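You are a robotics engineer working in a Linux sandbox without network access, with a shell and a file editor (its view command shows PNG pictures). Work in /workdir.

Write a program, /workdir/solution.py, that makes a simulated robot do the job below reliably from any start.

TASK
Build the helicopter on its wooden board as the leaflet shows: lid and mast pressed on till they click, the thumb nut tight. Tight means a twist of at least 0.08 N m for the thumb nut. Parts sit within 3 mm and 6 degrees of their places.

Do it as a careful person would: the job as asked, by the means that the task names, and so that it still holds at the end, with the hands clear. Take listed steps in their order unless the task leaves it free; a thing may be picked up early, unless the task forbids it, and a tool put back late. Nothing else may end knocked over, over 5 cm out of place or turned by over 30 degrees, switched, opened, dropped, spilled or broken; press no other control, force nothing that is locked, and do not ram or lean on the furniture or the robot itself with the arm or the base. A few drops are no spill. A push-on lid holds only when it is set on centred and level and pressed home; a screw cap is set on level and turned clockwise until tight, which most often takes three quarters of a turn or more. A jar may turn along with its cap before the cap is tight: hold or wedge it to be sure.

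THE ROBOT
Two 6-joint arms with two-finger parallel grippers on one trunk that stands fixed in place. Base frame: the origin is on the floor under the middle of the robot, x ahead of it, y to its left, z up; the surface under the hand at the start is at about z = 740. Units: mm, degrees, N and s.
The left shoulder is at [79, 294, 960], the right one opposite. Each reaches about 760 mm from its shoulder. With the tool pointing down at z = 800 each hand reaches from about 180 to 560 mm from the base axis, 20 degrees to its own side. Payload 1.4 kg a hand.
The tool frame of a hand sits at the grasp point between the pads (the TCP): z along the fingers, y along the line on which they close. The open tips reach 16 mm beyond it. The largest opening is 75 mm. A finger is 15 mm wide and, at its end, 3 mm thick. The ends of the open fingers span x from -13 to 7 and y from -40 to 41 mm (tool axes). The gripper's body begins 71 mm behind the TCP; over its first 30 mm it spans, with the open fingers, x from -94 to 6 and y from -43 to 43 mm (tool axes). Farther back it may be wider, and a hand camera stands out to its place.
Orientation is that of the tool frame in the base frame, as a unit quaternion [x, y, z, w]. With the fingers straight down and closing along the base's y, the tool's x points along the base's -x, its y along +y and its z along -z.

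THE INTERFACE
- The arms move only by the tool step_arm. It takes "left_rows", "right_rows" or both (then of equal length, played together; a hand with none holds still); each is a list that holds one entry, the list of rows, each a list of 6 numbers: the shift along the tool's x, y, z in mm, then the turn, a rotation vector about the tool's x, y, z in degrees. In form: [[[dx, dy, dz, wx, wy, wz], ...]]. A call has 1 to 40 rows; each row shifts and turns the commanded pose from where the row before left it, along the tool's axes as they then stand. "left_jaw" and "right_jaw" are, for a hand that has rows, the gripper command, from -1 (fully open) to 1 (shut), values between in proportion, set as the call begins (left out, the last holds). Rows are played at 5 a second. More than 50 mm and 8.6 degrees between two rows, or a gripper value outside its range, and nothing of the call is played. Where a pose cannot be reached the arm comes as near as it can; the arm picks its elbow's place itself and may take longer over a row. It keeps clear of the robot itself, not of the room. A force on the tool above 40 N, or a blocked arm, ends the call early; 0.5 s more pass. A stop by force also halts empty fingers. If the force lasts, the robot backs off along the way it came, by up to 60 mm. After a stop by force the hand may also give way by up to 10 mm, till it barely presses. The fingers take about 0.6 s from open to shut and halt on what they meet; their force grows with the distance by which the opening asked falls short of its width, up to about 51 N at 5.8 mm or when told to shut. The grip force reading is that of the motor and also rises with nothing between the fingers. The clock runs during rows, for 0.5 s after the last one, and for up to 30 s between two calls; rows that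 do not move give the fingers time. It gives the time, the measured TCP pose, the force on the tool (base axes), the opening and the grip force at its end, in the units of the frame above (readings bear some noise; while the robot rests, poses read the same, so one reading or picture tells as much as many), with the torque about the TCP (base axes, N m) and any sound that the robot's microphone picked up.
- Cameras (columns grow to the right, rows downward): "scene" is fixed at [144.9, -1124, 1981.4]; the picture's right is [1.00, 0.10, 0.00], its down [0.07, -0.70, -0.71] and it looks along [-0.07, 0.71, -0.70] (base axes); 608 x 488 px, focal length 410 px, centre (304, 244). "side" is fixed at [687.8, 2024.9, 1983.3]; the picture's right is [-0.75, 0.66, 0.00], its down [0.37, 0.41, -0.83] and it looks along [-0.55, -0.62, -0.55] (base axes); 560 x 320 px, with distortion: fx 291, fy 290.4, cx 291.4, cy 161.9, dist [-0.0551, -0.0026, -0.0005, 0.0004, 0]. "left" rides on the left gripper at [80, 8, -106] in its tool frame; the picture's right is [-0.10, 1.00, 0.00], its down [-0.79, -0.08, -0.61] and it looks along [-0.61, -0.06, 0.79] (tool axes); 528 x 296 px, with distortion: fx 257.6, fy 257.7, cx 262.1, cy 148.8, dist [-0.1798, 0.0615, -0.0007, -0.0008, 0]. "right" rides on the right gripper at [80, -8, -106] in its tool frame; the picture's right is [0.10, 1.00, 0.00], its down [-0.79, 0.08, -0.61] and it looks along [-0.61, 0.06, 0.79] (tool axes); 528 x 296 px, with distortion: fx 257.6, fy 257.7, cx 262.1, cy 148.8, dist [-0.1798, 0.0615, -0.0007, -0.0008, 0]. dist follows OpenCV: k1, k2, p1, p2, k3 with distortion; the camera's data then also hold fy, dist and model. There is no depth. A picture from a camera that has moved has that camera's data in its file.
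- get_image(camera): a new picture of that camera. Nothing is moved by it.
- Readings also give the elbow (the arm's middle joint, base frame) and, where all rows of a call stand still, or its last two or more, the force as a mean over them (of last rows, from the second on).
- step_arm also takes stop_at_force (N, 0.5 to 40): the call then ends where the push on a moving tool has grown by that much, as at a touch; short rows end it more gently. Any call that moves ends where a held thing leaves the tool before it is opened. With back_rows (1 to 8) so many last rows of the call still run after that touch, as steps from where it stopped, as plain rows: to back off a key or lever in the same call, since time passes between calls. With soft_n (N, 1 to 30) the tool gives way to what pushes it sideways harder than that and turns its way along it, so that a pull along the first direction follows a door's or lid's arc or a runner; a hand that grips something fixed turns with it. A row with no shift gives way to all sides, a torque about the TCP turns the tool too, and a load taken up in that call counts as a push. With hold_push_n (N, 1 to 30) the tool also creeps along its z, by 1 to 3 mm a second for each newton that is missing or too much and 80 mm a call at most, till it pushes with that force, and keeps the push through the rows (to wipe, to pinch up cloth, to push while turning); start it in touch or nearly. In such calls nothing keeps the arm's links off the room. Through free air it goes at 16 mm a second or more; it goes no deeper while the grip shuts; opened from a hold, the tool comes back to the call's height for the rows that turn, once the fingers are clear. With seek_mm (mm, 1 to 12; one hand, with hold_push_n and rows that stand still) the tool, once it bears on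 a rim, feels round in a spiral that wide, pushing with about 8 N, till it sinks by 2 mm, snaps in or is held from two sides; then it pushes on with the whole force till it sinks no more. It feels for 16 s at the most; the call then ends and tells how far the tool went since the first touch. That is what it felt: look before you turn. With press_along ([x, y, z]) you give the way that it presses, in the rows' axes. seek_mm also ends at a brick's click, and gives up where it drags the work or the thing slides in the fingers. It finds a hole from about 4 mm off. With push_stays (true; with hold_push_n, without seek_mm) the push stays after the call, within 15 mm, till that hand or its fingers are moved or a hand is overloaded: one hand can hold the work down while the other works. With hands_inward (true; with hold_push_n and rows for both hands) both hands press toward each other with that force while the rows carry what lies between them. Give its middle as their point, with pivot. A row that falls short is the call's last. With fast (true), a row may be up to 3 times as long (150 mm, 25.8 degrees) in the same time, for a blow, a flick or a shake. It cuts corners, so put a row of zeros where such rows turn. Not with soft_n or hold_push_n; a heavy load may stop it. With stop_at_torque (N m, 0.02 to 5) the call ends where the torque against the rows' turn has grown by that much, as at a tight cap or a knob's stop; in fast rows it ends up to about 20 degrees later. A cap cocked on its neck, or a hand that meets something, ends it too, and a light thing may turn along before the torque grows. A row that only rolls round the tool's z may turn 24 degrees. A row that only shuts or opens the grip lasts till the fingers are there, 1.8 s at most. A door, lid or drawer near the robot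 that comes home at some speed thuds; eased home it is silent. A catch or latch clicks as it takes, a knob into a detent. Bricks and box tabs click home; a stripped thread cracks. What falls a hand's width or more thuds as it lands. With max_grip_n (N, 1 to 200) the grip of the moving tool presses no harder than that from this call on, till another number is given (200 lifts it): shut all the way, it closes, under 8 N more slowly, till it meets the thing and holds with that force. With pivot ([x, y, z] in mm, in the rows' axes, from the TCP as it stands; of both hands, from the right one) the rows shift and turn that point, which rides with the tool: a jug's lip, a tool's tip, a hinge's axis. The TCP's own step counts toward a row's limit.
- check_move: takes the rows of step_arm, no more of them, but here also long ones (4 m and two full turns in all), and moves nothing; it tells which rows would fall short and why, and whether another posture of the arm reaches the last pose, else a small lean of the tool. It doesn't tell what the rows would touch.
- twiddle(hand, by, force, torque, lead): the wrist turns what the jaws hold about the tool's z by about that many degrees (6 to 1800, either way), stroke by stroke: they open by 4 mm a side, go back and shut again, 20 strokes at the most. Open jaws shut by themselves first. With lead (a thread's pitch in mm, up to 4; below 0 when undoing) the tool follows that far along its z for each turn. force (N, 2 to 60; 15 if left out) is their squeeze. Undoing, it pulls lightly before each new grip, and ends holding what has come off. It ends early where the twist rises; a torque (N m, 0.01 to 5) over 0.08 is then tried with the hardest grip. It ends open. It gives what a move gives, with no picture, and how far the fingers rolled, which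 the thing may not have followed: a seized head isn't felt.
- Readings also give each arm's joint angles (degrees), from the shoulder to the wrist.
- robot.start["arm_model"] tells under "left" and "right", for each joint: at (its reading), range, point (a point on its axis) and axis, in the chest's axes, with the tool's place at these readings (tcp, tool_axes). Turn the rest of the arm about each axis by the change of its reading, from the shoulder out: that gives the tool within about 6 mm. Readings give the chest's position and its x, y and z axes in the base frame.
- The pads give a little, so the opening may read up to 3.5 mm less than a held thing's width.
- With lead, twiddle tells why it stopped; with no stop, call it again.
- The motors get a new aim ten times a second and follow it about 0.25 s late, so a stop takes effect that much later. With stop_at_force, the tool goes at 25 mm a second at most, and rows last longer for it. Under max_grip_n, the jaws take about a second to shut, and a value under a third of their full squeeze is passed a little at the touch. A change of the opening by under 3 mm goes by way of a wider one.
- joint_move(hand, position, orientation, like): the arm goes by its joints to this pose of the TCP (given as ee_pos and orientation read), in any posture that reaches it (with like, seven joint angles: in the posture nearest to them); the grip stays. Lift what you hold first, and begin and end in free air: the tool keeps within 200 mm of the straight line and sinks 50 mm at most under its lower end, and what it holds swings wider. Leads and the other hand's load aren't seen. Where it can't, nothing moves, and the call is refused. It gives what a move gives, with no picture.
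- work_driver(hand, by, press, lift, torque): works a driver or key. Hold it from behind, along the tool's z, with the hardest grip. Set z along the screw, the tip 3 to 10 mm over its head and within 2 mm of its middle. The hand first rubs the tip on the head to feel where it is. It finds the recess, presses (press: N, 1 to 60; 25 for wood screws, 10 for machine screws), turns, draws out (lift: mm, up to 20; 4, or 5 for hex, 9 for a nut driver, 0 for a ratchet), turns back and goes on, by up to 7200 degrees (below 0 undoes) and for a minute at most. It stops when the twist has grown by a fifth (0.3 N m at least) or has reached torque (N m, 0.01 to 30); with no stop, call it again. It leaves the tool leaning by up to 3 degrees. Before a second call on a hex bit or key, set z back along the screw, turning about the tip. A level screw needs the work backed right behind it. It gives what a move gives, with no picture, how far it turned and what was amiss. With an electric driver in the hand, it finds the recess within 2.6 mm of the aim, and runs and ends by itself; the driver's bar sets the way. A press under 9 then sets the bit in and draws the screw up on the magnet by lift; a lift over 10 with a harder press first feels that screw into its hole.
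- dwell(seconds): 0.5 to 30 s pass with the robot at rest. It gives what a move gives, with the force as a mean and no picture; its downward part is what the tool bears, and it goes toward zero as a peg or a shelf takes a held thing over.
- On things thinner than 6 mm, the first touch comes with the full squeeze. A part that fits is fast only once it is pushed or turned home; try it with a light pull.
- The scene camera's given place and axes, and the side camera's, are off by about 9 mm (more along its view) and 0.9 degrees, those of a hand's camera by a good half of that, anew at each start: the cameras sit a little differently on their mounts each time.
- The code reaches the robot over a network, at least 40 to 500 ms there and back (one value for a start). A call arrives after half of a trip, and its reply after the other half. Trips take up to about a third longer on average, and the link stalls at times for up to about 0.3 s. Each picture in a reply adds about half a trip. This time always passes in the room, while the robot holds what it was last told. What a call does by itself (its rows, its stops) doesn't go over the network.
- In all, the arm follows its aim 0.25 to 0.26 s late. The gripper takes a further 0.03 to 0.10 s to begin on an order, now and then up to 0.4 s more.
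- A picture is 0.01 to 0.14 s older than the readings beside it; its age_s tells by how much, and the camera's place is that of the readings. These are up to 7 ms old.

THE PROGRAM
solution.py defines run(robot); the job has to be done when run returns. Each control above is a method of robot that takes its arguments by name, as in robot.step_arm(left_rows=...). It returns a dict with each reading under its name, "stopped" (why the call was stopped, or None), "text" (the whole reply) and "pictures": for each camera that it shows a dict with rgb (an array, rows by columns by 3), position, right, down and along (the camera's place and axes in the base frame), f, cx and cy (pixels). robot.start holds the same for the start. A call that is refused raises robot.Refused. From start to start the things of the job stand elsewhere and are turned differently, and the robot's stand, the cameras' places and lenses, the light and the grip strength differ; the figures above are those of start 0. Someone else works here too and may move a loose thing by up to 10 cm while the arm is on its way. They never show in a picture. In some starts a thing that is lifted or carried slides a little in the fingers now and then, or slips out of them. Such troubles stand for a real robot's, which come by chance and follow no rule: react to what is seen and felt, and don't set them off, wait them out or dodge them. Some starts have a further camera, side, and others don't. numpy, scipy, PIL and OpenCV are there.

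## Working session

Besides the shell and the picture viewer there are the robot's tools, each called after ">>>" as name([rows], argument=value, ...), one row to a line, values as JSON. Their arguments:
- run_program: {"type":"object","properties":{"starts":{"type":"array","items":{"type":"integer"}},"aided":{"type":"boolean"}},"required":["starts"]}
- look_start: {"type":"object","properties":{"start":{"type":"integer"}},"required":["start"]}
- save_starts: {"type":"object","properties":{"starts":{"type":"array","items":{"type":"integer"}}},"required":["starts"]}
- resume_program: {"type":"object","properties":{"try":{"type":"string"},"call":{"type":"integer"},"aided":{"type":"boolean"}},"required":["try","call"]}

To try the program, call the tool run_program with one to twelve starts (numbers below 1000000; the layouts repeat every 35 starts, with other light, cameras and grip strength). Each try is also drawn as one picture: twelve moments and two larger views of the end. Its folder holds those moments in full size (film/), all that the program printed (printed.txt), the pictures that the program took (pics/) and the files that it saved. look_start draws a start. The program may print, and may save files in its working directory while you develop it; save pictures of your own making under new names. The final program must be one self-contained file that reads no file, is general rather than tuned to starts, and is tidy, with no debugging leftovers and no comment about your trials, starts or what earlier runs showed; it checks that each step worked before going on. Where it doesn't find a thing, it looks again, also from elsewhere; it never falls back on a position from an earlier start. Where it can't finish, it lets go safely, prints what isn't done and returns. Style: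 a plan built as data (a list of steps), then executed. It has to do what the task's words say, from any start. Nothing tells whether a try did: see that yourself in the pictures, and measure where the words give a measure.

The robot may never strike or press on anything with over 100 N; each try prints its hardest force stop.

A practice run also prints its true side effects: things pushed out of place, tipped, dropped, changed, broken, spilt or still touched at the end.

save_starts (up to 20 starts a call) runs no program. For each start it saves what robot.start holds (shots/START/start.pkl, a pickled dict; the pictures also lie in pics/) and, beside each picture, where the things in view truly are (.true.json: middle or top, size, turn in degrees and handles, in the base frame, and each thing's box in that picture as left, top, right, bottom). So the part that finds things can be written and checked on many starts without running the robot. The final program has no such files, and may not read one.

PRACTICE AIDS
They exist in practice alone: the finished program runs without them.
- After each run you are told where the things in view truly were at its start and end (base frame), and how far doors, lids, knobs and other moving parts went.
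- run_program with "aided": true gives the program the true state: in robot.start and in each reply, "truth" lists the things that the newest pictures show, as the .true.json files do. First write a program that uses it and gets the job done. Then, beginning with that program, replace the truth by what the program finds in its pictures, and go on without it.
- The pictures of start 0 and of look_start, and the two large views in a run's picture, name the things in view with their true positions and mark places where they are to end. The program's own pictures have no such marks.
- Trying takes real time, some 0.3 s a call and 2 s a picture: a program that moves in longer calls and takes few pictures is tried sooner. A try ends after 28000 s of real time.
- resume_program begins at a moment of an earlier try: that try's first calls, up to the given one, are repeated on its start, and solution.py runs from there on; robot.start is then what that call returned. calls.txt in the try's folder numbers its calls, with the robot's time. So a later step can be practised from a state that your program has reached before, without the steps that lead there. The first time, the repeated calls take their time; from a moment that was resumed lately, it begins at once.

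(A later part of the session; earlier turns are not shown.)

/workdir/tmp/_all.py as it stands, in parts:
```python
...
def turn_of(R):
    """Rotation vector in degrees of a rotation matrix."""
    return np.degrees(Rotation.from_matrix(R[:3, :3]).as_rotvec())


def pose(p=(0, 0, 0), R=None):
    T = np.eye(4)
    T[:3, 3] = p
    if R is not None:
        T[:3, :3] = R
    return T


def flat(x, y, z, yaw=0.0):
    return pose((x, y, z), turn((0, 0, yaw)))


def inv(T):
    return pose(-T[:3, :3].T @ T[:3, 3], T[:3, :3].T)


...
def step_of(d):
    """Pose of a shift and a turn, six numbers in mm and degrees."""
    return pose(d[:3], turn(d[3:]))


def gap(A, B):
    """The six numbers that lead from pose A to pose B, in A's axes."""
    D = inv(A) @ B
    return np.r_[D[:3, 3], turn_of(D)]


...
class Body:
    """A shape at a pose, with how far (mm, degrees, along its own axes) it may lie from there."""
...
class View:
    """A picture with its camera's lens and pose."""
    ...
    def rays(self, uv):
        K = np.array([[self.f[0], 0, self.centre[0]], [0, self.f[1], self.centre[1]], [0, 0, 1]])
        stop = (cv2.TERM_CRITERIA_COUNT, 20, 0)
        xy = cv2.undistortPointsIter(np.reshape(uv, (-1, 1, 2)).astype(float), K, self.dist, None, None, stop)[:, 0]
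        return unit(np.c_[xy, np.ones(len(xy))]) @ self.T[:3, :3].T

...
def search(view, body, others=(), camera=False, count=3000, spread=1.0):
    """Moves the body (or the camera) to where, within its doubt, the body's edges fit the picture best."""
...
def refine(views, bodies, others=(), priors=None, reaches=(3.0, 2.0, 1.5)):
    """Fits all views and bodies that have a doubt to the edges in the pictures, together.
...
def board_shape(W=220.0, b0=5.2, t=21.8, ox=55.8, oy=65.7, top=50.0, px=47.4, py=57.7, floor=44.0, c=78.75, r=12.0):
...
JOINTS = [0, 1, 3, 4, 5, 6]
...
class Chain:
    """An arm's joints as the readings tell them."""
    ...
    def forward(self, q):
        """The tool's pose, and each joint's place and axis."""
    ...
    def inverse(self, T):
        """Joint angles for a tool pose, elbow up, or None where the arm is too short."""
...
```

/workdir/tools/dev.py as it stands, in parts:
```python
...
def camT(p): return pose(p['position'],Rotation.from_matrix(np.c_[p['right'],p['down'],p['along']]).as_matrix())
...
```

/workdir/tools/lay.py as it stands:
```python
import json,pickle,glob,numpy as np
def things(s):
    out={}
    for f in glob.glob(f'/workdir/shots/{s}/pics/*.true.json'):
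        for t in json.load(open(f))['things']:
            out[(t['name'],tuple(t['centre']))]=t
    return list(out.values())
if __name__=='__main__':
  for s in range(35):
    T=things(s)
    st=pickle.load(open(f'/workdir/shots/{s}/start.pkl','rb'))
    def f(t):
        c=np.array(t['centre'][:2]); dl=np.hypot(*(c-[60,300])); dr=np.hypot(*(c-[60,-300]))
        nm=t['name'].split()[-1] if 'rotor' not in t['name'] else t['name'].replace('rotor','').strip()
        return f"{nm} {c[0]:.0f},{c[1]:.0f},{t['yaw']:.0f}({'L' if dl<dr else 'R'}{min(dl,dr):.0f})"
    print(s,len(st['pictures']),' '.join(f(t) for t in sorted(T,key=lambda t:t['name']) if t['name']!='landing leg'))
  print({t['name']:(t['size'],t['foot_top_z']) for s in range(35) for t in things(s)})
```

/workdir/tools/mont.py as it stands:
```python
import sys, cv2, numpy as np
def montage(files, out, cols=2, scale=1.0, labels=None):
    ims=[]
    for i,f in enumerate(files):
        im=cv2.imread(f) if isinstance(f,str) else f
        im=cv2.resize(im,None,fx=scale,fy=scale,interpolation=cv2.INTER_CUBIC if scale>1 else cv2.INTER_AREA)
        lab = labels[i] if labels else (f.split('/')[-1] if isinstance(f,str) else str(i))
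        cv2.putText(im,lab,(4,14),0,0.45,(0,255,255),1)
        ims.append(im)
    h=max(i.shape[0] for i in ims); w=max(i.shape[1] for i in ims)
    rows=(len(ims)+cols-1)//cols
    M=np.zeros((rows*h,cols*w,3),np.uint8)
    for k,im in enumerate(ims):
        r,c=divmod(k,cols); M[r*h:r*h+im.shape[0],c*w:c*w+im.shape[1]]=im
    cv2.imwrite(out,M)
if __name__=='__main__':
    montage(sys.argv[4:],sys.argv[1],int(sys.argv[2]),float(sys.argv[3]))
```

View /workdir/tmp/m.png

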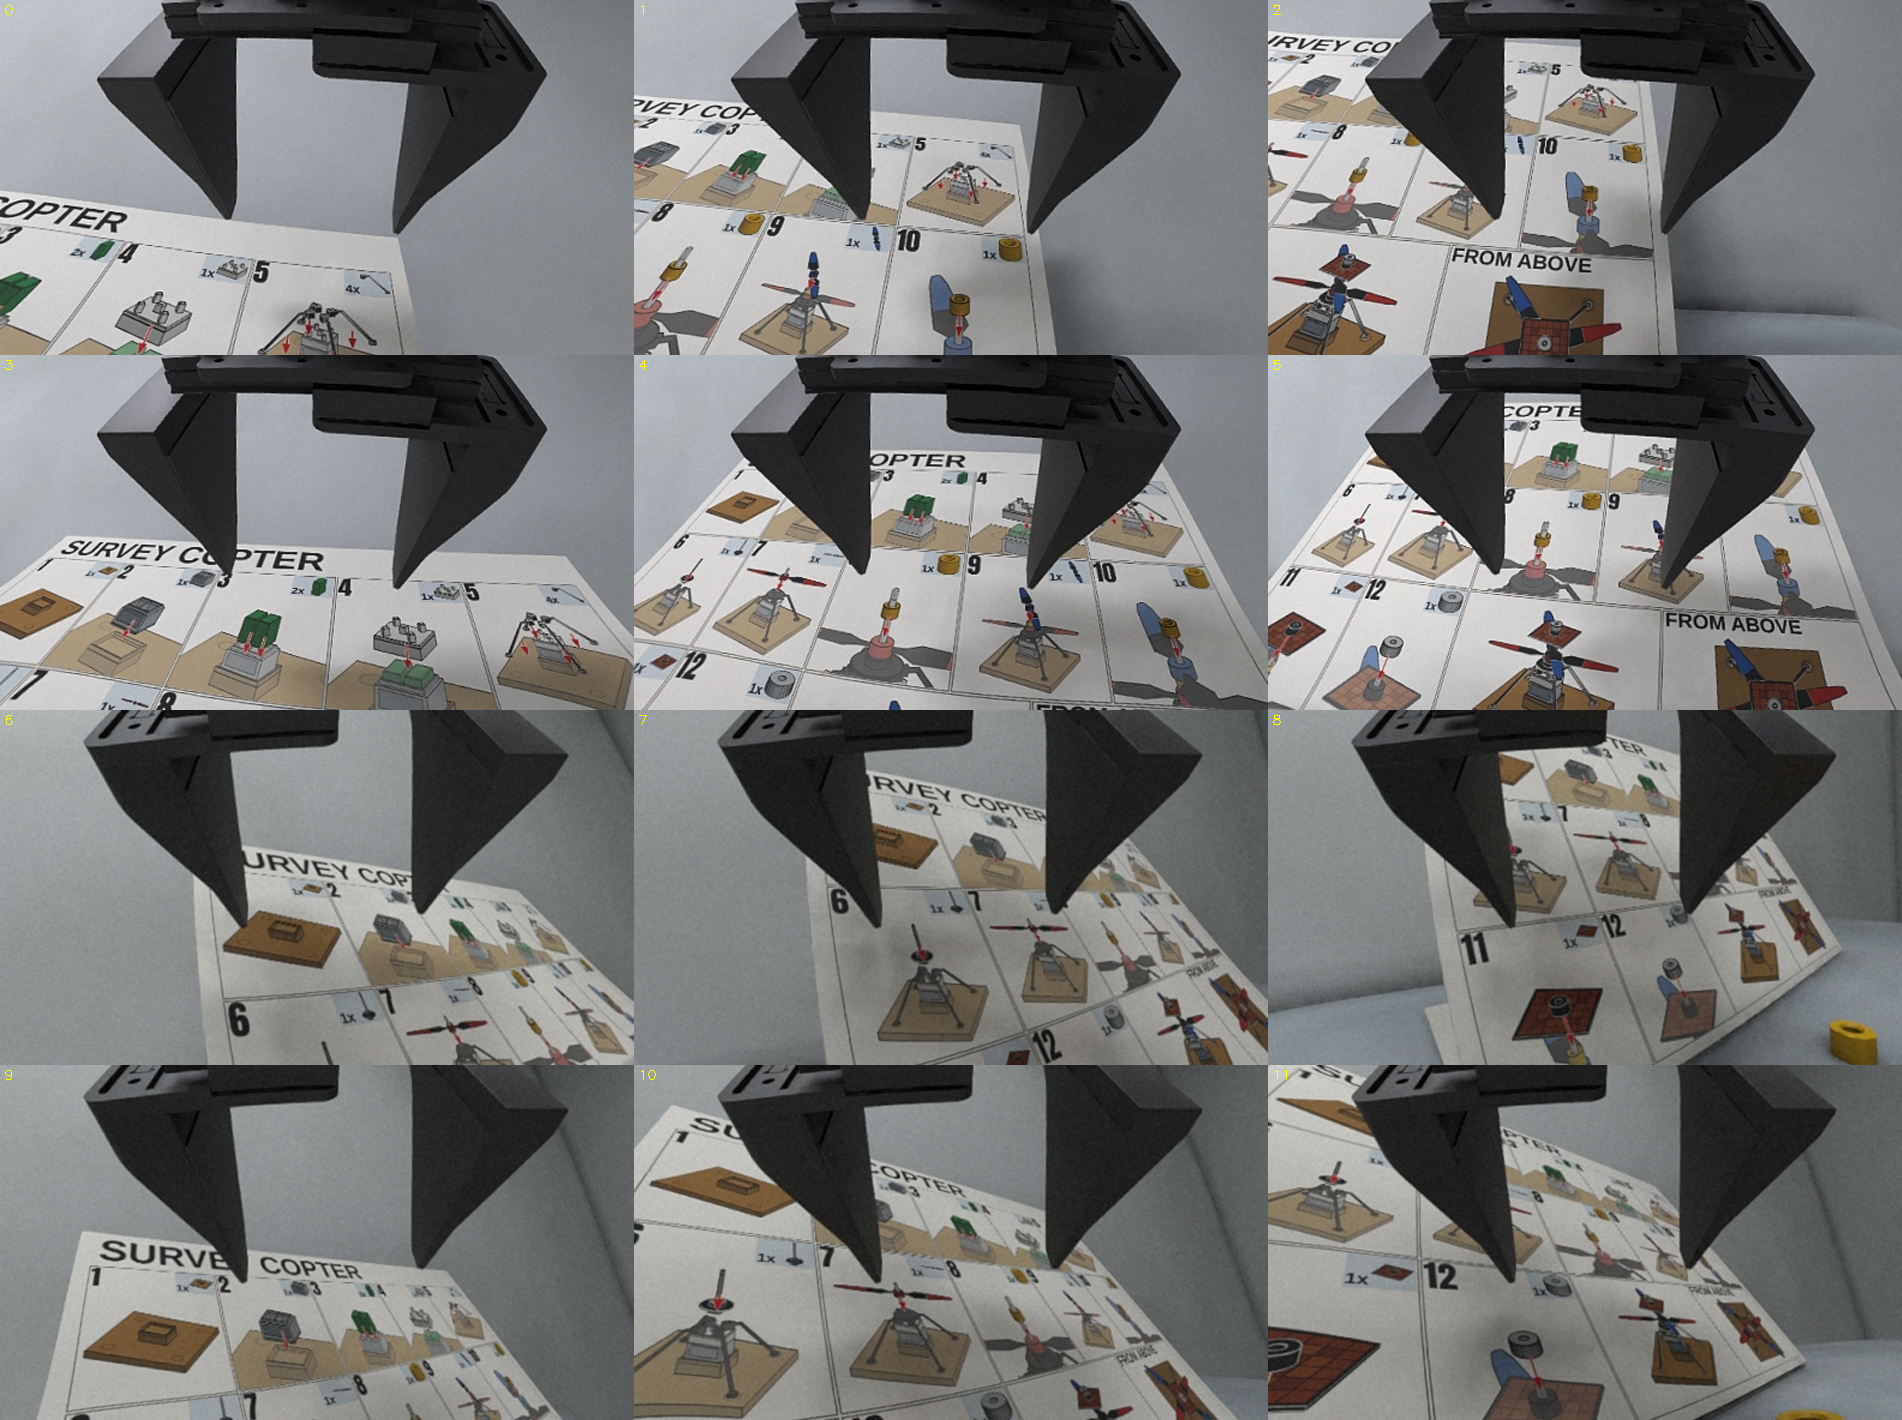

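```bash
cd /workdir; cat > tmp/t2.py <<'EOF'
import sys; sys.path.insert(0,'tools')
from dev import *
S=board_shape()
for s in (5,9):
    L=pickle.load(open(f'runs/007_start{s}/log.pkl','rb')); B=L['B']
    ch=Chain(L['start'],'right')
    rd=lambda r,h: pose(r[h+'_ee_pos'],Rotation.from_quat(r[h+'_orientation']).as_matrix())
    off=None; q0=None
    for l in L['log']:
        if l['name'] in('side','zero','rad','ver'): continue
        if l['name']=='lat' and off is not None: continue
        R=rd(l['r'],'right'); q=np.array(l['r']['right_joint angles'])[JOINTS]
        if l['name']=='rest' and q0 is None: q0=q
        line=f"{l['name']:6s} q {q-(q0 if q0 is not None else 0)} q-cmd {q-ch.inverse(l['cmd'])} F {l['r']['right_ft_force']} M {l['r']['right_moment']}"
        if l.get('p'):
            C=camT(l['p']); v=View(l['p'],C if off is None else C@off,(15,15,15,4,4,4) if off is None else (5,5,5,2,2,2))
            b=Body(S,flat(B[0],B[1],740))
            if off is None:
                search(v,b,camera=True,count=20000); search(v,b,camera=True,spread=.3)
            else: search(v,b,camera=True,count=20000)
            v.sigma=np.array([15,15,15,4,4,4.]); refine([v],[b])
            Tt=v.T@inv(C)@R
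            off=step_of(gap(C,v.T))
            line+=f"\n      true-q {ch.inverse(Tt)-q} m {b.match:.2f}"
        print(line)
EOF
python tmp/t2.py
```

```text
lat    q [29.5 48.  65.1 56.7 90.1  0.5] q-cmd [-0.1  -0.66  0.86 -0.4   0.1   0.47] F [-0.7, -0.7, 0.7] M [-0.01, 0.02, -0.04]
      true-q [-0.89  1.37 -1.53  1.16 -0.07  3.84] m 0.61
above  q [33.6 37.4 96.9 35.7 90.4  3.9] q-cmd [ 0.04 -0.34  0.01  0.32 -0.29 -0.03] F [-0.2, -0.7, 2.5] M [0.04, 0.08, 0.04]
touch  q [33.5 39.7 97.8 32.5 90.3  3.9] q-cmd [-0.06 -3.64 -1.3   4.93 -0.39 -0.03] F [-0.3, -0.9, 1.7] M [-0.02, 0.02, 0.0]
rest   q [0. 0. 0. 0. 0. 0.] q-cmd [-0.1   0.08  0.01 -0.    0.08  0.06] F [-3.1, -0.7, 1.5] M [0.01, -0.03, -0.04]
up     q [ 0.1 -1.1 -0.4  1.5  0.2  0. ] q-cmd [-0.    0.16  0.2  -0.28  0.28  0.06] F [2.4, 2.1, -0.9] M [0.01, 0.03, 0.05]
press  q [ 0.1 -0.9 -0.1  0.8  0.1  0. ] q-cmd [-0.   -0.22  0.19 -0.09  0.18  0.06] F [0.8, -0.6, 0.5] M [0.01, 0.06, 0.01]
press  q [ 0.1 -0.6  0.1  0.2  0.1  0. ] q-cmd [-0.   -0.28  0.22 -0.16  0.18  0.06] F [0.4, 0.2, 1.6] M [-0.02, 0.04, 0.03]
press  q [ 0.2 -0.2  0.1  0.   0.1  0. ] q-cmd [ 0.1  -0.12  0.11 -0.    0.18  0.06] F [-1.7, -0.8, 0.8] M [-0.02, 0.02, -0.03]
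      true-q [-1.28  1.47 -1.65  1.44 -0.28  3.38] m 0.47
press  q [ 0.2 -0.1  0.1 -0.2  0.1  0. ] q-cmd [ 0.1  -0.26  0.    0.15  0.18  0.06] F [-1.2, -0.6, 2.8] M [0.02, 0.01, 0.02]
press  q [ 0.2  0.   0.1 -0.2  0.1  0. ] q-cmd [ 0.1  -0.41 -0.1   0.5   0.18  0.06] F [-1.5, -0.5, 7.0] M [0.0, 0.1, 0.05]
press  q [ 0.2  0.1  0.1 -0.3  0.1  0. ] q-cmd [ 0.1  -0.56 -0.2   0.74  0.18  0.06] F [-0.5, -1.1, 12.5] M [-0.01, 0.08, -0.01]
press  q [ 0.2  0.1  0.2 -0.3  0.1  0. ] q-cmd [ 0.1  -0.93 -0.25  1.26  0.18  0.06] F [-0.7, -0.6, 15.7] M [-0.08, 0.13, 0.04]
press  q [ 0.2  0.2  0.2 -0.4  0.1  0.1] q-cmd [ 0.1  -1.21 -0.38  1.68  0.18  0.16] F [-0.5, -0.1, 22.9] M [-0.07, 0.15, 0.01]
      true-q [-1.32  0.96 -1.28  1.2  -0.29  3.23] m 0.47
press  q [ 0.2  0.3  0.4 -0.4  0.1  0.1] q-cmd [ 0.1  -1.63 -0.35  2.36  0.18  0.16] F [-1.3, -1.4, 27.9] M [-0.08, 0.15, 0.01]
press  q [ 0.2  0.8  0.4 -0.5  0.1  0.1] q-cmd [ 0.1  -1.65 -0.51  2.94  0.18  0.16] F [-1.6, -1.5, 30.0] M [-0.07, 0.17, -0.02]
press  q [ 0.2  1.1  0.5 -0.4  0.1  0.1] q-cmd [ 0.1  -2.01 -0.58  3.88  0.18  0.16] F [-2.6, -1.7, 36.0] M [-0.05, 0.15, 0.01]
press  q [ 0.2  0.2  0.   0.1 -0.1  0. ] q-cmd [ 0.1  -3.59 -1.24  5.21 -0.02  0.06] F [0.4, 0.4, 16.4] M [-0.08, 0.06, -0.02]
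      true-q [-1.27  1.15 -1.37  1.11 -0.32  3.4 ] m 0.46
press  q [ 0.2  1.5 -0.1  0.4 -0.1  0. ] q-cmd [ 0.1  -0.95 -1.01  3.84 -0.02  0.06] F [0.5, 0.5, 40.3] M [-0.11, 0.26, -0.03]
press  q [ 0.1  0.7 -0.1  0.4 -0.1  0. ] q-cmd [-0.   -0.46 -0.59  2.14 -0.02  0.06] F [-1.0, -1.3, 28.0] M [-0.07, 0.15, 0.01]
press  q [ 0.2  0.2  0.   0.1 -0.1  0. ] q-cmd [ 0.1   0.28  0.01  0.1  -0.02  0.06] F [2.4, 1.8, 13.3] M [-0.08, 0.13, 0.0]
      true-q [-1.26  1.2  -1.55  1.3  -0.29  3.48] m 0.46
press  q [ 0.1 -0.1 -0.2  1.1 -0.1  0. ] q-cmd [-0.    1.16  0.4  -0.68 -0.02  0.06] F [0.1, -0.3, -1.4] M [0.06, -0.02, 0.01]
hold   q [ 0.1  0.2  0.   0.7 -0.1  0. ] q-cmd [-0.    0.28  0.01  0.7  -0.02  0.06] F [1.2, 0.6, 17.5] M [-0.11, 0.11, -0.03]
rest   q [ 0.1  0.2  0.   0.7 -0.1  0. ] q-cmd [-0.06 -0.04 -0.07 -0.   -0.03 -0.03] F [0.7, 0.3, 16.8] M [-0.09, 0.14, -0.03]
up     q [ 0.1 -0.5 -0.3  1.8 -0.1  0. ] q-cmd [-0.06  1.04  0.52 -1.56 -0.03 -0.03] F [0.8, 1.0, -2.4] M [0.02, 0.02, 0.01]
lat    q [ 22.9  19.3 111.   39.7  90.1   0.1] q-cmd [-0.21 -0.26 -0.18  0.44  0.09  0.07] F [-0.5, 0.2, 0.4] M [-0.01, 0.04, -0.02]
      true-q [ 0.61  0.68 -1.29  1.47  0.78  0.52] m 0.58
above  q [ 27.   13.2 134.9  21.8  90.5   3.9] q-cmd [-0.35 -0.31 -0.02  0.21 -0.24 -0.3 ] F [0.5, 0.7, 1.2] M [0.02, 0.01, -0.01]
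touch  q [ 27.2  16.8 136.2  17.   90.5   4. ] q-cmd [-0.15 -5.65 -1.33  6.95 -0.24 -0.2 ] F [0.7, 0.9, 3.3] M [0.0, 0.08, 0.0]
rest   q [0. 0. 0. 0. 0. 0.] q-cmd [-0.04  0.01  0.01 -0.04 -0.04 -0.14] F [0.6, -0.2, 2.7] M [0.01, 0.05, 0.0]
up     q [ 0.  -1.7 -0.5  2.1  0.   0. ] q-cmd [-0.04  0.21  0.19 -0.52 -0.04 -0.14] F [1.1, 0.4, -1.3] M [0.03, -0.01, -0.02]
press  q [ 0.1 -1.  -0.3  1.2  0.   0. ] q-cmd [ 0.06 -0.03  0.04 -0.13 -0.04 -0.14] F [-0.6, 0.8, 2.5] M [-0.01, 0.05, 0.04]
press  q [ 0.1 -0.4 -0.2  0.6  0.   0. ] q-cmd [ 0.06 -0.01 -0.06  0.04 -0.04 -0.14] F [-1.0, 0.2, 1.4] M [0.01, 0.01, 0.01]
press  q [0.1 0.  0.  0.1 0.  0. ] q-cmd [ 0.06  0.01  0.01  0.06 -0.04 -0.14] F [-0.9, 0.0, 0.7] M [-0.04, 0.03, 0.0]
      true-q [ 0.23  0.51 -1.42  1.8   0.57  0.2 ] m 0.45
press  q [ 0.1  0.2 -0.1  0.   0.   0. ] q-cmd [ 0.06 -0.19 -0.21  0.47 -0.04 -0.14] F [-0.3, -0.1, 9.1] M [0.0, 0.07, 0.02]
press  q [ 0.1  0.3 -0.1  0.   0.   0. ] q-cmd [ 0.06 -0.48 -0.33  0.99 -0.04 -0.14] F [-0.7, 0.0, 18.6] M [-0.07, 0.12, 0.01]
press  q [ 0.   0.4 -0.1  0.   0.1  0. ] q-cmd [-0.04 -0.78 -0.45  1.5   0.06 -0.14] F [-2.3, -0.4, 23.8] M [-0.08, 0.09, 0.0]
press  q [-0.1  0.8  0.  -0.1  0.1  0. ] q-cmd [-0.14 -0.98 -0.51  2.17  0.06 -0.14] F [-1.7, 0.0, 29.8] M [-0.08, 0.1, 0.0]
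press  q [0.  1.2 0.1 0.  0.1 0. ] q-cmd [-0.04 -1.19 -0.57  3.04  0.06 -0.14] F [-1.2, -1.5, 34.8] M [-0.07, 0.09, 0.0]
      true-q [ 0.42 -0.29 -1.86  2.07  0.62  0.2 ] m 0.45
press  q [-0.1  0.7 -0.5  0.6 -0.2  0.1] q-cmd [-0.14 -2.52 -1.37  4.66 -0.24 -0.04] F [0.7, -0.7, 21.2] M [-0.05, 0.05, 0.01]
press  q [ 0.   0.7 -0.7  0.8 -0.3  0.2] q-cmd [-0.04 -3.36 -1.75  5.88 -0.34  0.06] F [1.7, 0.4, 18.2] M [-0.05, 0.11, 0.03]
press  q [-0.1  0.8 -0.8  0.9 -0.3  0.1] q-cmd [-0.14 -4.33 -2.05  7.25 -0.34 -0.04] F [-0.4, 0.1, 12.9] M [0.02, 0.08, 0.01]
press  q [-0.2  0.9 -1.1  1.3 -0.3  0.1] q-cmd [-0.24 -5.31 -2.53  8.92 -0.34 -0.04] F [-1.7, -1.2, 5.6] M [-0.02, 0.04, 0.03]
      true-q [ 0.36  0.57 -1.37  1.71  0.55  0.08] m 0.45
press  q [ 0.1  0.8 -0.9  1.1 -0.3  0.2] q-cmd [ 0.06 -3.26 -1.95  6.18 -0.34  0.06] F [-0.9, 0.0, 6.3] M [-0.03, 0.08, -0.04]
press  q [-0.2  0.6 -0.5  0.7 -0.3  0.2] q-cmd [-0.24 -1.39 -1.07  3.23 -0.34  0.06] F [-0.3, 0.0, 9.1] M [-0.05, 0.02, -0.02]
press  q [-0.1  0.   0.2 -0.2 -0.1  0.2] q-cmd [-0.14  0.01  0.21 -0.24 -0.14  0.06] F [1.8, 0.4, 10.5] M [-0.06, 0.1, 0.01]
      true-q [ 0.27  0.43 -1.38  1.78  0.38  0.09] m 0.45
press  q [ 0.  -1.5 -0.2  2.1 -0.1  0.2] q-cmd [-0.04  0.41  0.49 -0.52 -0.14  0.06] F [-0.6, 0.2, -2.3] M [0.02, 0.01, 0.0]
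hold   q [ 0.1  0.2  0.   0.3 -0.1  0.3] q-cmd [ 0.06  0.21  0.01  0.26 -0.14  0.16] F [0.9, -1.4, 18.6] M [-0.01, 0.13, -0.01]
rest   q [ 0.1  0.2  0.   0.3 -0.1  0.3] q-cmd [-0.04 -0.03 -0.04 -0.02 -0.    0.02] F [0.6, -1.4, 17.9] M [-0.02, 0.16, 0.0]
up     q [ 0.1 -2.  -0.4  2.8 -0.1  0.2] q-cmd [-0.04  0.61  0.6  -1.38 -0.   -0.08] F [0.9, 0.2, -2.5] M [0.05, -0.04, 0.0]
```

```bash
cd /workdir; cat > tmp/t2.py <<'EOF'
import sys; sys.path.insert(0,'tools')
from dev import *
for s in (5,9):
    L=pickle.load(open(f'runs/007_start{s}/log.pkl','rb')); B=L['B']
    ch=Chain(L['start'],'right'); X=[];Y=[]
    for l in L['log']:
        if l['name'] in('side','touch','hold') or l['r']['stopped']: continue
        q=np.array(l['r']['right_joint angles'])[JOINTS]
        T,P,A=ch.forward(q); F=np.array(l['r']['right_ft_force']); M=np.array(l['r']['right_moment'])
        tau=np.cross(A,T[:3,3]-P)@F/1000+A@M
        e=q-ch.inverse(l['cmd'])
        if l['name'] in('press',) or (l['name']=='rad' and s==5): print(l['name'],'e',e,'tau',tau, 'Nm/rad',(tau/np.radians(e)).round(0))
        X.append(e);Y.append(tau)
EOF
python tmp/t2.py; grep -n "press\|touch" runs/007_start5/printed.txt | head -5; head -c 1800 runs/007_start5/printed.txt
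```

```text
rad e [-0.1  -0.26  0.46 -0.3   0.1   0.07] tau [-0.23 -0.03 -0.08 -0.07  0.07 -0.03] Nm/rad [124.   6. -10.  13.  41. -26.]
rad e [-0.2  -0.28  0.56 -0.47  0.1   0.07] tau [-0.01  0.86  1.8   1.43  0.    0.02] Nm/rad [   2. -176.  184. -173.    0.   17.]
rad e [-0.1  -0.4   0.66 -0.65  0.1   0.07] tau [-0.3   0.64  1.48  1.23  0.16 -0.02] Nm/rad [ 162.  -91.  128. -108.   95.  -15.]
rad e [-0.1  -0.53  0.67 -0.53  0.1   0.07] tau [-0.45  0.22  0.99  0.94  0.16 -0.04] Nm/rad [ 246.  -24.   85. -101.   93.  -36.]
rad e [-0.1  -0.76  1.08 -0.72  0.1   0.07] tau [-0.15  0.35  1.13  1.02  0.07  0.02] Nm/rad [ 81. -27.  60. -82.  41.  21.]
rad e [-0.1  -0.59  0.79 -0.7   0.1   0.07] tau [-0.06  0.68  1.41  1.14  0.05 -0.01] Nm/rad [ 31. -67. 102. -93.  33. -10.]
rad e [-0.1  -0.36  0.38 -0.42  0.1   0.07] tau [-0.34 -0.87 -0.75 -0.31  0.11 -0.05] Nm/rad [ 189.  140. -113.   42.   62.  -43.]
rad e [-0.2  -0.23  0.47 -0.33  0.1   0.07] tau [-0.56 -0.46 -1.17 -1.01  0.22 -0.06] Nm/rad [ 156.  114. -143.  173.  131.  -48.]
rad e [-0.1  -0.    0.36 -0.15  0.1   0.07] tau [-0.47 -0.41 -1.22 -1.09  0.19 -0.06] Nm/rad [ 259. 7189. -193.  407.  115.  -50.]
rad e [-0.2   0.02  0.46 -0.17  0.1   0.07] tau [ 0.21 -0.25 -1.03 -0.96 -0.07  0.03] Nm/rad [ -58. -678. -129.  317.  -41.   25.]
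rad e [-0.1   0.04  0.26  0.    0.1   0.07] tau [ 0.11 -0.37 -1.03 -0.88 -0.01 -0.03] Nm/rad [   -58.   -488.   -228. -14287.     -8.    -22.]
rad e [-0.2   0.17  0.16 -0.02  0.1   0.07] tau [-0.23 -0.66 -1.43 -1.15  0.1  -0.02] Nm/rad [  65. -228. -508. 3236.   60.  -21.]
rad e [-0.2  -0.01  0.37 -0.05  0.1   0.07] tau [-0.48 -0.78 -2.03 -1.69  0.19 -0.07] Nm/rad [ 133. 3100. -317. 2109.  116.  -60.]
rad e [-0.1  -0.2   0.57 -0.07  0.1   0.07] tau [-0.23 -0.61 -1.47 -1.2   0.12  0.  ] Nm/rad [ 127.  180. -146.  939.   69.    4.]
rad e [-0.1   0.02  0.19  0.1   0.1   0.07] tau [-0.12 -0.46 -1.04 -0.84  0.07 -0.02] Nm/rad [   68. -1188.  -321.  -487.    39.   -13.]
rad e [-0.1   0.04  0.3  -0.03  0.1   0.07] tau [ 0.07 -0.56 -1.35 -1.12  0.01  0.01] Nm/rad [ -37. -834. -259. 2026.    6.   10.]
rad e [-0.1  -0.18  0.69 -0.2   0.1   0.07] tau [-0.01 -0.5  -1.33 -1.12  0.03 -0.01] Nm/rad [   4.  160. -111.  318.   19.   -5.]
rad e [-0.2  -0.4   0.57 -0.37  0.1   0.07] tau [-0.2   0.57  1.28  1.05  0.1  -0.07] Nm/rad [  55.  -83.  127. -161.   59.  -57.]
rad e [-0.1  -0.41  0.57 -0.45  0.1   0.07] tau [ 0.03  0.54  1.19  0.98  0.01 -0.02] Nm/rad [ -16.  -74.  120. -125.    8.  -20.]
rad e [-0.1  -0.43  0.66 -0.62  0.1   0.07] tau [-0.14  0.14  1.21  1.22  0.06 -0.05] Nm/rad [  77.  -19.  105. -113.   36.  -40.]
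rad e [-0.1  -0.46  0.46 -0.4   0.1   0.07] tau [ 0.16  0.52  1.36  1.16 -0.02 -0.02] Nm/rad [ -90.  -65.  169. -168.  -11.  -20.]
press e [-0.   -0.22  0.19 -0.09  0.18  0.06] tau [-0.36 -0.2  -0.19 -0.04  0.11 -0.04] Nm/rad [165621.     53.    -57.     24.     37.    -40.]
press e [-0.   -0.28  0.22 -0.16  0.18  0.06] tau [ 0.01 -0.64 -0.46 -0.06 -0.   -0.03] Nm/rad [-3488.   131.  -121.    23.    -1.   -28.]
press e [ 0.1  -0.12  0.11 -0.    0.18  0.06] tau [ 0.08  0.06  0.58  0.48 -0.04  0.04] Nm/rad [   47.   -30.   307. -6244.   -12.    33.]
press e [ 0.1  -0.26  0.    0.15  0.18  0.06] tau [ 0.09 -0.82 -0.07  0.33 -0.06 -0.01] Nm/rad [    50.    178. -12745.    128.    -19.    -11.]
press e [ 0.1  -0.41 -0.1   0.5   0.18  0.06] tau [ 0.22 -2.28 -0.78  0.47 -0.15 -0.03] Nm/rad [125. 319. 434.  54. -47. -24.]
press e [ 0.1  -0.56 -0.2   0.74  0.18  0.06] tau [-0.26 -4.45 -2.13  0.34  0.05 -0.01] Nm/rad [-150.  458.  598.   26.   16.  -12.]
press e [ 0.1  -0.93 -0.25  1.26  0.18  0.06] tau [-0.   -5.59 -2.74  0.41 -0.02 -0.04] Nm/rad [ -2. 343. 635.  18.  -7. -41.]
press e [ 0.1  -1.21 -0.38  1.68  0.18  0.16] tau [ 0.09 -8.37 -4.38  0.32 -0.1   0.01] Nm/rad [ 50. 395. 655.  11. -33.   2.]
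press e [ 0.1  -1.63 -0.35  2.36  0.18  0.16] tau [-0.16 -9.94 -4.82  0.71  0.   -0.03] Nm/rad [-93. 350. 782.  17.   1. -10.]
press e [ 0.1  -1.65 -0.51  2.94  0.18  0.16] tau [ -0.16 -10.61  -5.03   0.86  -0.03   0.01] Nm/rad [-91. 369. 567.  17. -10.   3.]
press e [ 0.1  -2.01 -0.58  3.88  0.18  0.16] tau [  0.03 -12.62  -5.78   1.16  -0.12  -0.01] Nm/rad [ 15. 359. 568.  17. -38.  -3.]
press e [ 0.1  -0.95 -1.01  3.84 -0.02  0.06] tau [  0.02 -14.79  -7.91   0.5   -0.17   0.06] Nm/rad [ 13. 892. 449.   7. 420.  52.]
press e [-0.   -0.46 -0.59  2.14 -0.02  0.06] tau [ -0.2  -10.    -4.89   0.72  -0.01  -0.03] Nm/rad [88779.  1249.   472.    19.    15.   -24.]
press e [ 0.1   0.28  0.01  0.1  -0.02  0.06] tau [ 0.06 -5.39 -3.74 -0.54 -0.06  0.02] Nm/rad [    34.  -1102. -28407.   -322.    161.     20.]
press e [-0.    1.16  0.4  -0.68 -0.02  0.06] tau [-0.11  0.49  0.27 -0.04  0.01 -0.02] Nm/rad [49995.    24.    39.     3.   -35.   -17.]
press e [ 0.06 -0.03  0.04 -0.13 -0.04 -0.14] tau [ 0.3  -0.52 -0.3   0.09 -0.19  0.01] Nm/rad [ 266.  935. -421.  -41.  270.   -2.]
press e [ 0.06 -0.01 -0.06  0.04 -0.04 -0.14] tau [ 0.18 -0.19  0.12  0.2  -0.12  0.02] Nm/rad [ 159. 1604. -117.  267.  176.   -7.]
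press e [ 0.06  0.01  0.01  0.06 -0.04 -0.14] tau [ 0.11  0.02  0.28  0.24 -0.05  0.01] Nm/rad [  97.  243. 1131.  237.   69.   -5.]
press e [ 0.06 -0.19 -0.21  0.47 -0.04 -0.14] tau [ 0.03 -2.06 -1.28  0.16 -0.06 -0.01] Nm/rad [ 30. 636. 350.  19.  83.   5.]
press e [ 0.06 -0.48 -0.33  0.99 -0.04 -0.14] tau [ 0.09 -4.2  -2.6   0.33 -0.08  0.  ] Nm/rad [ 85. 501. 452.  19. 113.  -1.]
press e [-0.04 -0.78 -0.45  1.5   0.06 -0.14] tau [ 0.18 -5.16 -2.74  0.73 -0.12  0.02] Nm/rad [-290.  380.  353.   28. -114.   -8.]
press e [-0.14 -0.98 -0.51  2.17  0.06 -0.14] tau [ 0.2  -6.66 -3.91  0.63 -0.14  0.03] Nm/rad [ -85.  389.  437.   17. -138.  -10.]
press e [-0.04 -1.19 -0.57  3.04  0.06 -0.14] tau [-0.2  -7.73 -4.45  0.79  0.1  -0.04] Nm/rad [312. 371. 448.  15.  99.  18.]
press e [-0.14  0.01  0.21 -0.24 -0.14  0.06] tau [-0.11 -2.72 -2.37 -0.3   0.06 -0.02] Nm/rad [    48. -27798.   -634.     72.    -25.    -23.]
press e [-0.04  0.41  0.49 -0.52 -0.14  0.06] tau [ 0.12  0.62  0.57  0.1  -0.09  0.02] Nm/rad [-185.   87.   67.  -11.   38.   21.]
1:touch right [390. -80. 750.] [389.8, -79.1, 778.6] stopped in row 9 (right hand): the force on the tool changed by as much as was asked; the commanded pose now lies on the row's line, as far along as the tool got
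23:press right [390. -79. 749.] [388.1, -79.4, 776.3] stopped in row 1 (right hand): the force on the tool passed its limit at 44 N (the readings are from after the stop); the commanded pose is now the measured one
touch right [390. -80. 750.] [389.8, -79.1, 778.6] stopped in row 9 (right hand): the force on the tool changed by as much as was asked; the commanded pose now lies on the row's line, as far along as the tool got
clock: 70.5
left_ee_pos: [249.8, 448.9, 980.7]
left_orientation: [-0.258, 0.966, 0.002, 0.002]
left_ft_force: [0.8, 0.1, 0.3]
left_moment: [0.04, 0.0, 0.0]
left_gripper_width: 75.0
left_grasp_force: 0.0
left_joint angles: [-36.8, 2.5, 0.0, 101.8, 75.4, 90.2, -6.9]
left_elbow: [85.0, 318.8, 1224.1]
right_ee_pos: [389.8, -79.1, 778.6]
right_orientation: [-0.255, 0.963, 0.026, 0.083]
right_ft_force: [-0.3, -0.9, 1.7]
right_moment: [-0.02, 0.02, 0.0]
right_gripper_width: 0.0
right_grasp_force: 40.8
right_joint angles: [33.5, 39.7, 0.0, 97.8, 32.5, 90.3, 3.9]
right_elbow: [217.1, -196.1, 1163.0]
right joints allow a turn about the tool's z of: [110.0, -120.0]
chest position: [0.0, -0.1, 960.0]
chest axes: [[1.0, 0.0, 0.0], [0.0, 1.0, 0.0], [0.0, 0.0, 1.0]]
stopped in row 9 (right hand): the force on the tool changed by as much as was asked; the commanded pose now lies on the row's line, as far along as the tool got
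press right [390. -79. 749.] [388.1, -79.4, 776.3] stopped in row 1 (right hand): the force on the tool passed its limit at 44 N (the readings are from after the stop); the commanded pose is now the measured one
clock: 88.8
left_ee_pos: [249.8, 448.8, 980.7]
left_orientation: [-0.258, 0.966, 0.002, 0.002]
left_ft_force: [-0.6, 0.0, -0.6]
left_mean force: [0.13, 0.01, 0.21]
left_moment: [0.02, 0.02, 0.02]
left_gripper_width: 75.0
left_grasp_force: 0.0
left_joint angles: [-36.8, 2.5, 0.0, 101.9, 75.4, 90.2, -6.9]
left_elbow: [85.0, 318.8, 1224.1]
right_ee_pos: [385.8, -81.2, 776.3]
right_orientation: [-0.255, 0.964, 0.023, 0.074]
right_ft_force: [1.2, 0.6, 
```

```bash
cd /workdir; cat > tmp/t1.py <<'EOF'
import sys; sys.path.insert(0,'tools')
from dev import *
L=pickle.load(open('runs/006_start3/log.pkl','rb'))
J=[l for l in L['log'] if l['name']=='jaw']
print([(l['h'],l['r'][l['h']+'_gripper_width']) for l in J], J[0].keys(), J[0]['p'].keys())
ims=[]
for k in (5,7,9):
    l=J[k]; p=l['p'] if 'rgb' in l['p'] else l['p']['pictures'][l['h']]
    im=(255*(p['rgb'][90:,60:470,::-1]/255)**0.5).astype(np.uint8)
    im=cv2.resize(im,None,fx=3,fy=3,interpolation=cv2.INTER_CUBIC)
    ims.append(im)
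cv2.imwrite('tmp/m.png',np.vstack(ims))
EOF
python tmp/t1.py
```

```text
[('left', 55.9), ('left', 38.0), ('left', 19.0), ('left', 0.0), ('left', 74.5), ('right', 55.9), ('right', 38.0), ('right', 19.0), ('right', 0.0), ('right', 74.9)] dict_keys(['h', 'name', 'cmd', 'r', 'p']) dict_keys(['stopped', 'text', 'taken', 'truth', 'pictures'])
```

View /workdir/tmp/m.png

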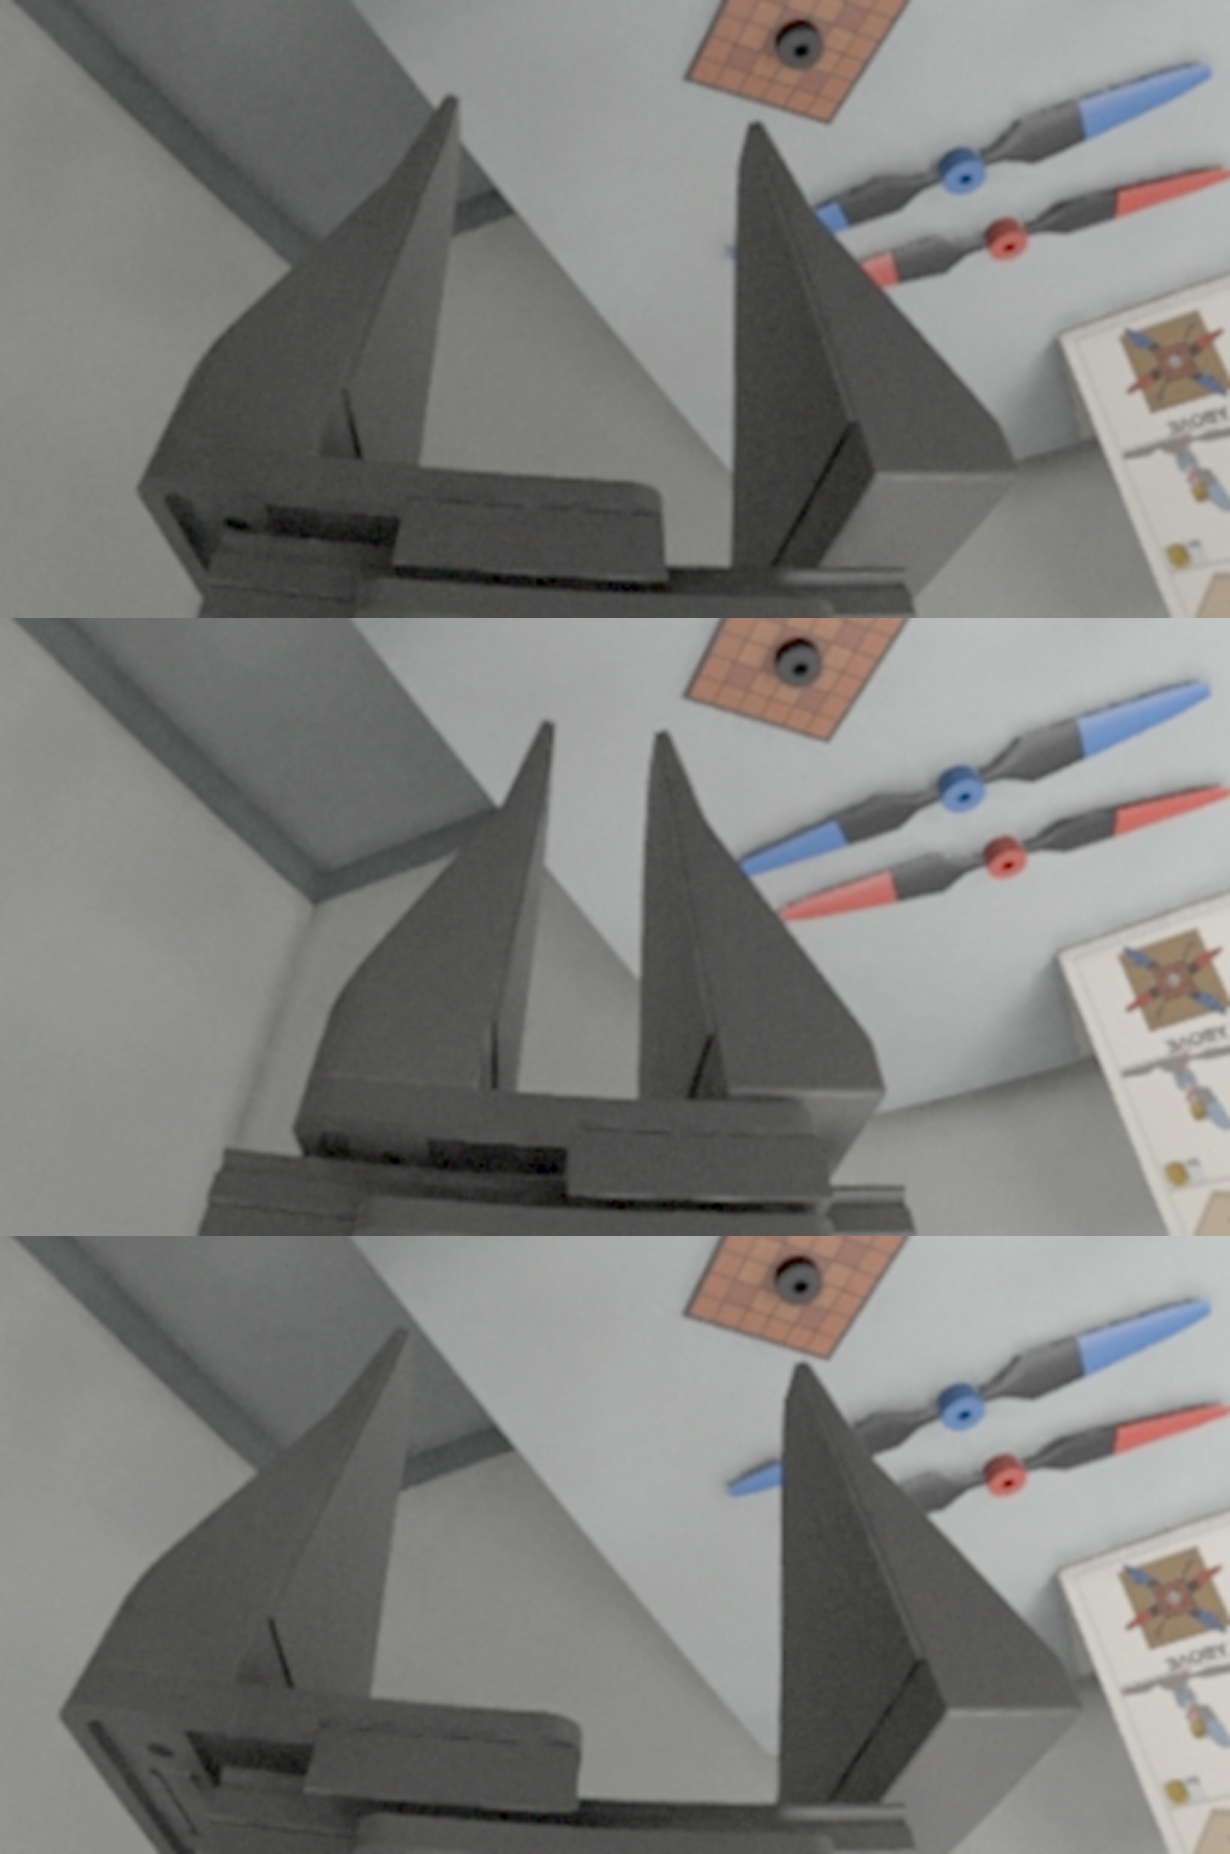

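```bash
cd /workdir; cat > tmp/t1.py <<'EOF'
import sys; sys.path.insert(0,'tools')
from dev import *
rd=lambda r,h: pose(r[h+'_ee_pos'],Rotation.from_quat(r[h+'_orientation']).as_matrix())
L=pickle.load(open('runs/006_start3/log.pkl','rb'))
J=[l for l in L['log'] if l['name']=='jaw']
l=J[5]; p=l['p']['pictures']['right']; M=inv(rd(l['r'],'right'))@camT(p); print(M)
v=View(p,M)
W=[55.9,19,74.9]
pts={'tip-':(-1,[(452,97),(548,104),(403,92)]),'tip+':(1,[(755,123),(662,115),(803,128)]),'corner':(1,[(740,168),(651,147),(785,176)]),'basein':(1,[(875,471),(728,472),(948,471)]),
'baseout':(1,[(1017,468),(885,473),(1082,469)]),'shoulder':(1,[(998,422),(873,427),(1062,421)]),'groove':(1,[(855,423),(712,418),(922,424)]),'groove-':(-1,[(345,392),(494,1022-618),(271,1620-1236)]),
'baseout-':(-1,[(138,487),(295,1130-618),(60,1713-1236)]),'should-':(-1,[(205,355),(335,1000-618),(140,1578-1236)]),'rack':(-1,[(660,492),(820,1103-618),(580,1722-1236)])}
for k,(s,uv) in pts.items():
    D=v.rays((np.array(uv)+.5)/3-.5+(60,90)); A=np.zeros((3,3)); b=np.zeros(3)
    for d,w in zip(D,W):
        Pm=np.eye(3)-np.outer(d,d); A+=Pm; b+=Pm@(M[:3,3]-[0,s*w/2,0])
    print(k,np.linalg.solve(A,b))
for s in (0,1,2,3,5):
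  st=pickle.load(open(f'shots/{s}/start.pkl','rb'))
  for h in ('left','right'):
    p=st['pictures'][h]; M=inv(rd(st,h))@camT(p); print(s,h,M[:3,3],turn_of(M),p['f'],p['fy'],p['cx'],p['cy'],p['dist'],p['rgb'].shape)
EOF
python tmp/t1.py
```

```text
[[   0.1    -0.79   -0.61   78.59]
 [   1.      0.08    0.06   -7.54]
 [  -0.     -0.61    0.79 -106.84]
 [   0.      0.      0.      1.  ]]
tip- [-1.48 -1.11 18.69]
tip+ [-0.9   1.73 17.13]
corner [-9.78  0.3  15.27]
basein [ -0.22   5.13 -58.53]
baseout [ -0.87  25.1  -57.92]
shoulder [ -0.69  25.18 -50.93]
groove [ -0.27   4.02 -51.34]
groove- [ -1.51  -3.88 -50.14]
baseout- [ -2.51 -24.43 -65.6 ]
should- [ -5.14 -25.26 -44.39]
rack [  0.35  34.62 -61.52]
0 left [  79.02    7.35 -105.59] [-28.45 -31.29  91.57] 257.6 257.7 262.1 148.8 [-0.18  0.06 -0.   -0.    0.  ] (296, 528, 3)
0 right [  80.34   -8.43 -106.1 ] [-30.52 -27.77  81.  ] 257.6 257.7 262.1 148.8 [-0.18  0.06 -0.   -0.    0.  ] (296, 528, 3)
1 left [  79.68    7.2  -105.55] [-28.47 -31.33  91.63] 257.6 257.7 262.1 148.8 [-0.18  0.06 -0.   -0.    0.  ] (296, 528, 3)
1 right [  80.55   -7.44 -106.51] [-30.51 -27.78  81.02] 257.6 257.7 262.1 148.8 [-0.18  0.06 -0.   -0.    0.  ] (296, 528, 3)
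2 left [  79.64    6.94 -105.8 ] [-28.44 -31.33  91.77] 257.6 257.7 262.1 148.8 [-0.18  0.06 -0.   -0.    0.  ] (296, 528, 3)
2 right [  80.11   -7.66 -106.58] [-30.4  -27.69  81.07] 257.6 257.7 262.1 148.8 [-0.18  0.06 -0.   -0.    0.  ] (296, 528, 3)
3 left [  79.39    8.29 -105.62] [-28.43 -31.22  91.71] 257.6 257.7 262.1 148.8 [-0.18  0.06 -0.   -0.    0.  ] (296, 528, 3)
3 right [  78.48   -7.44 -106.32] [-30.62 -27.7   81.06] 257.6 257.7 262.1 148.8 [-0.18  0.06 -0.   -0.    0.  ] (296, 528, 3)
5 left [  79.93    7.24 -105.66] [-28.45 -31.34  91.74] 257.6 257.7 262.1 148.8 [-0.18  0.06 -0.   -0.    0.  ] (296, 528, 3)
5 right [  79.95   -7.37 -106.36] [-30.58 -27.79  81.16] 257.6 257.7 262.1 148.8 [-0.18  0.06 -0.   -0.    0.  ] (296, 528, 3)
```

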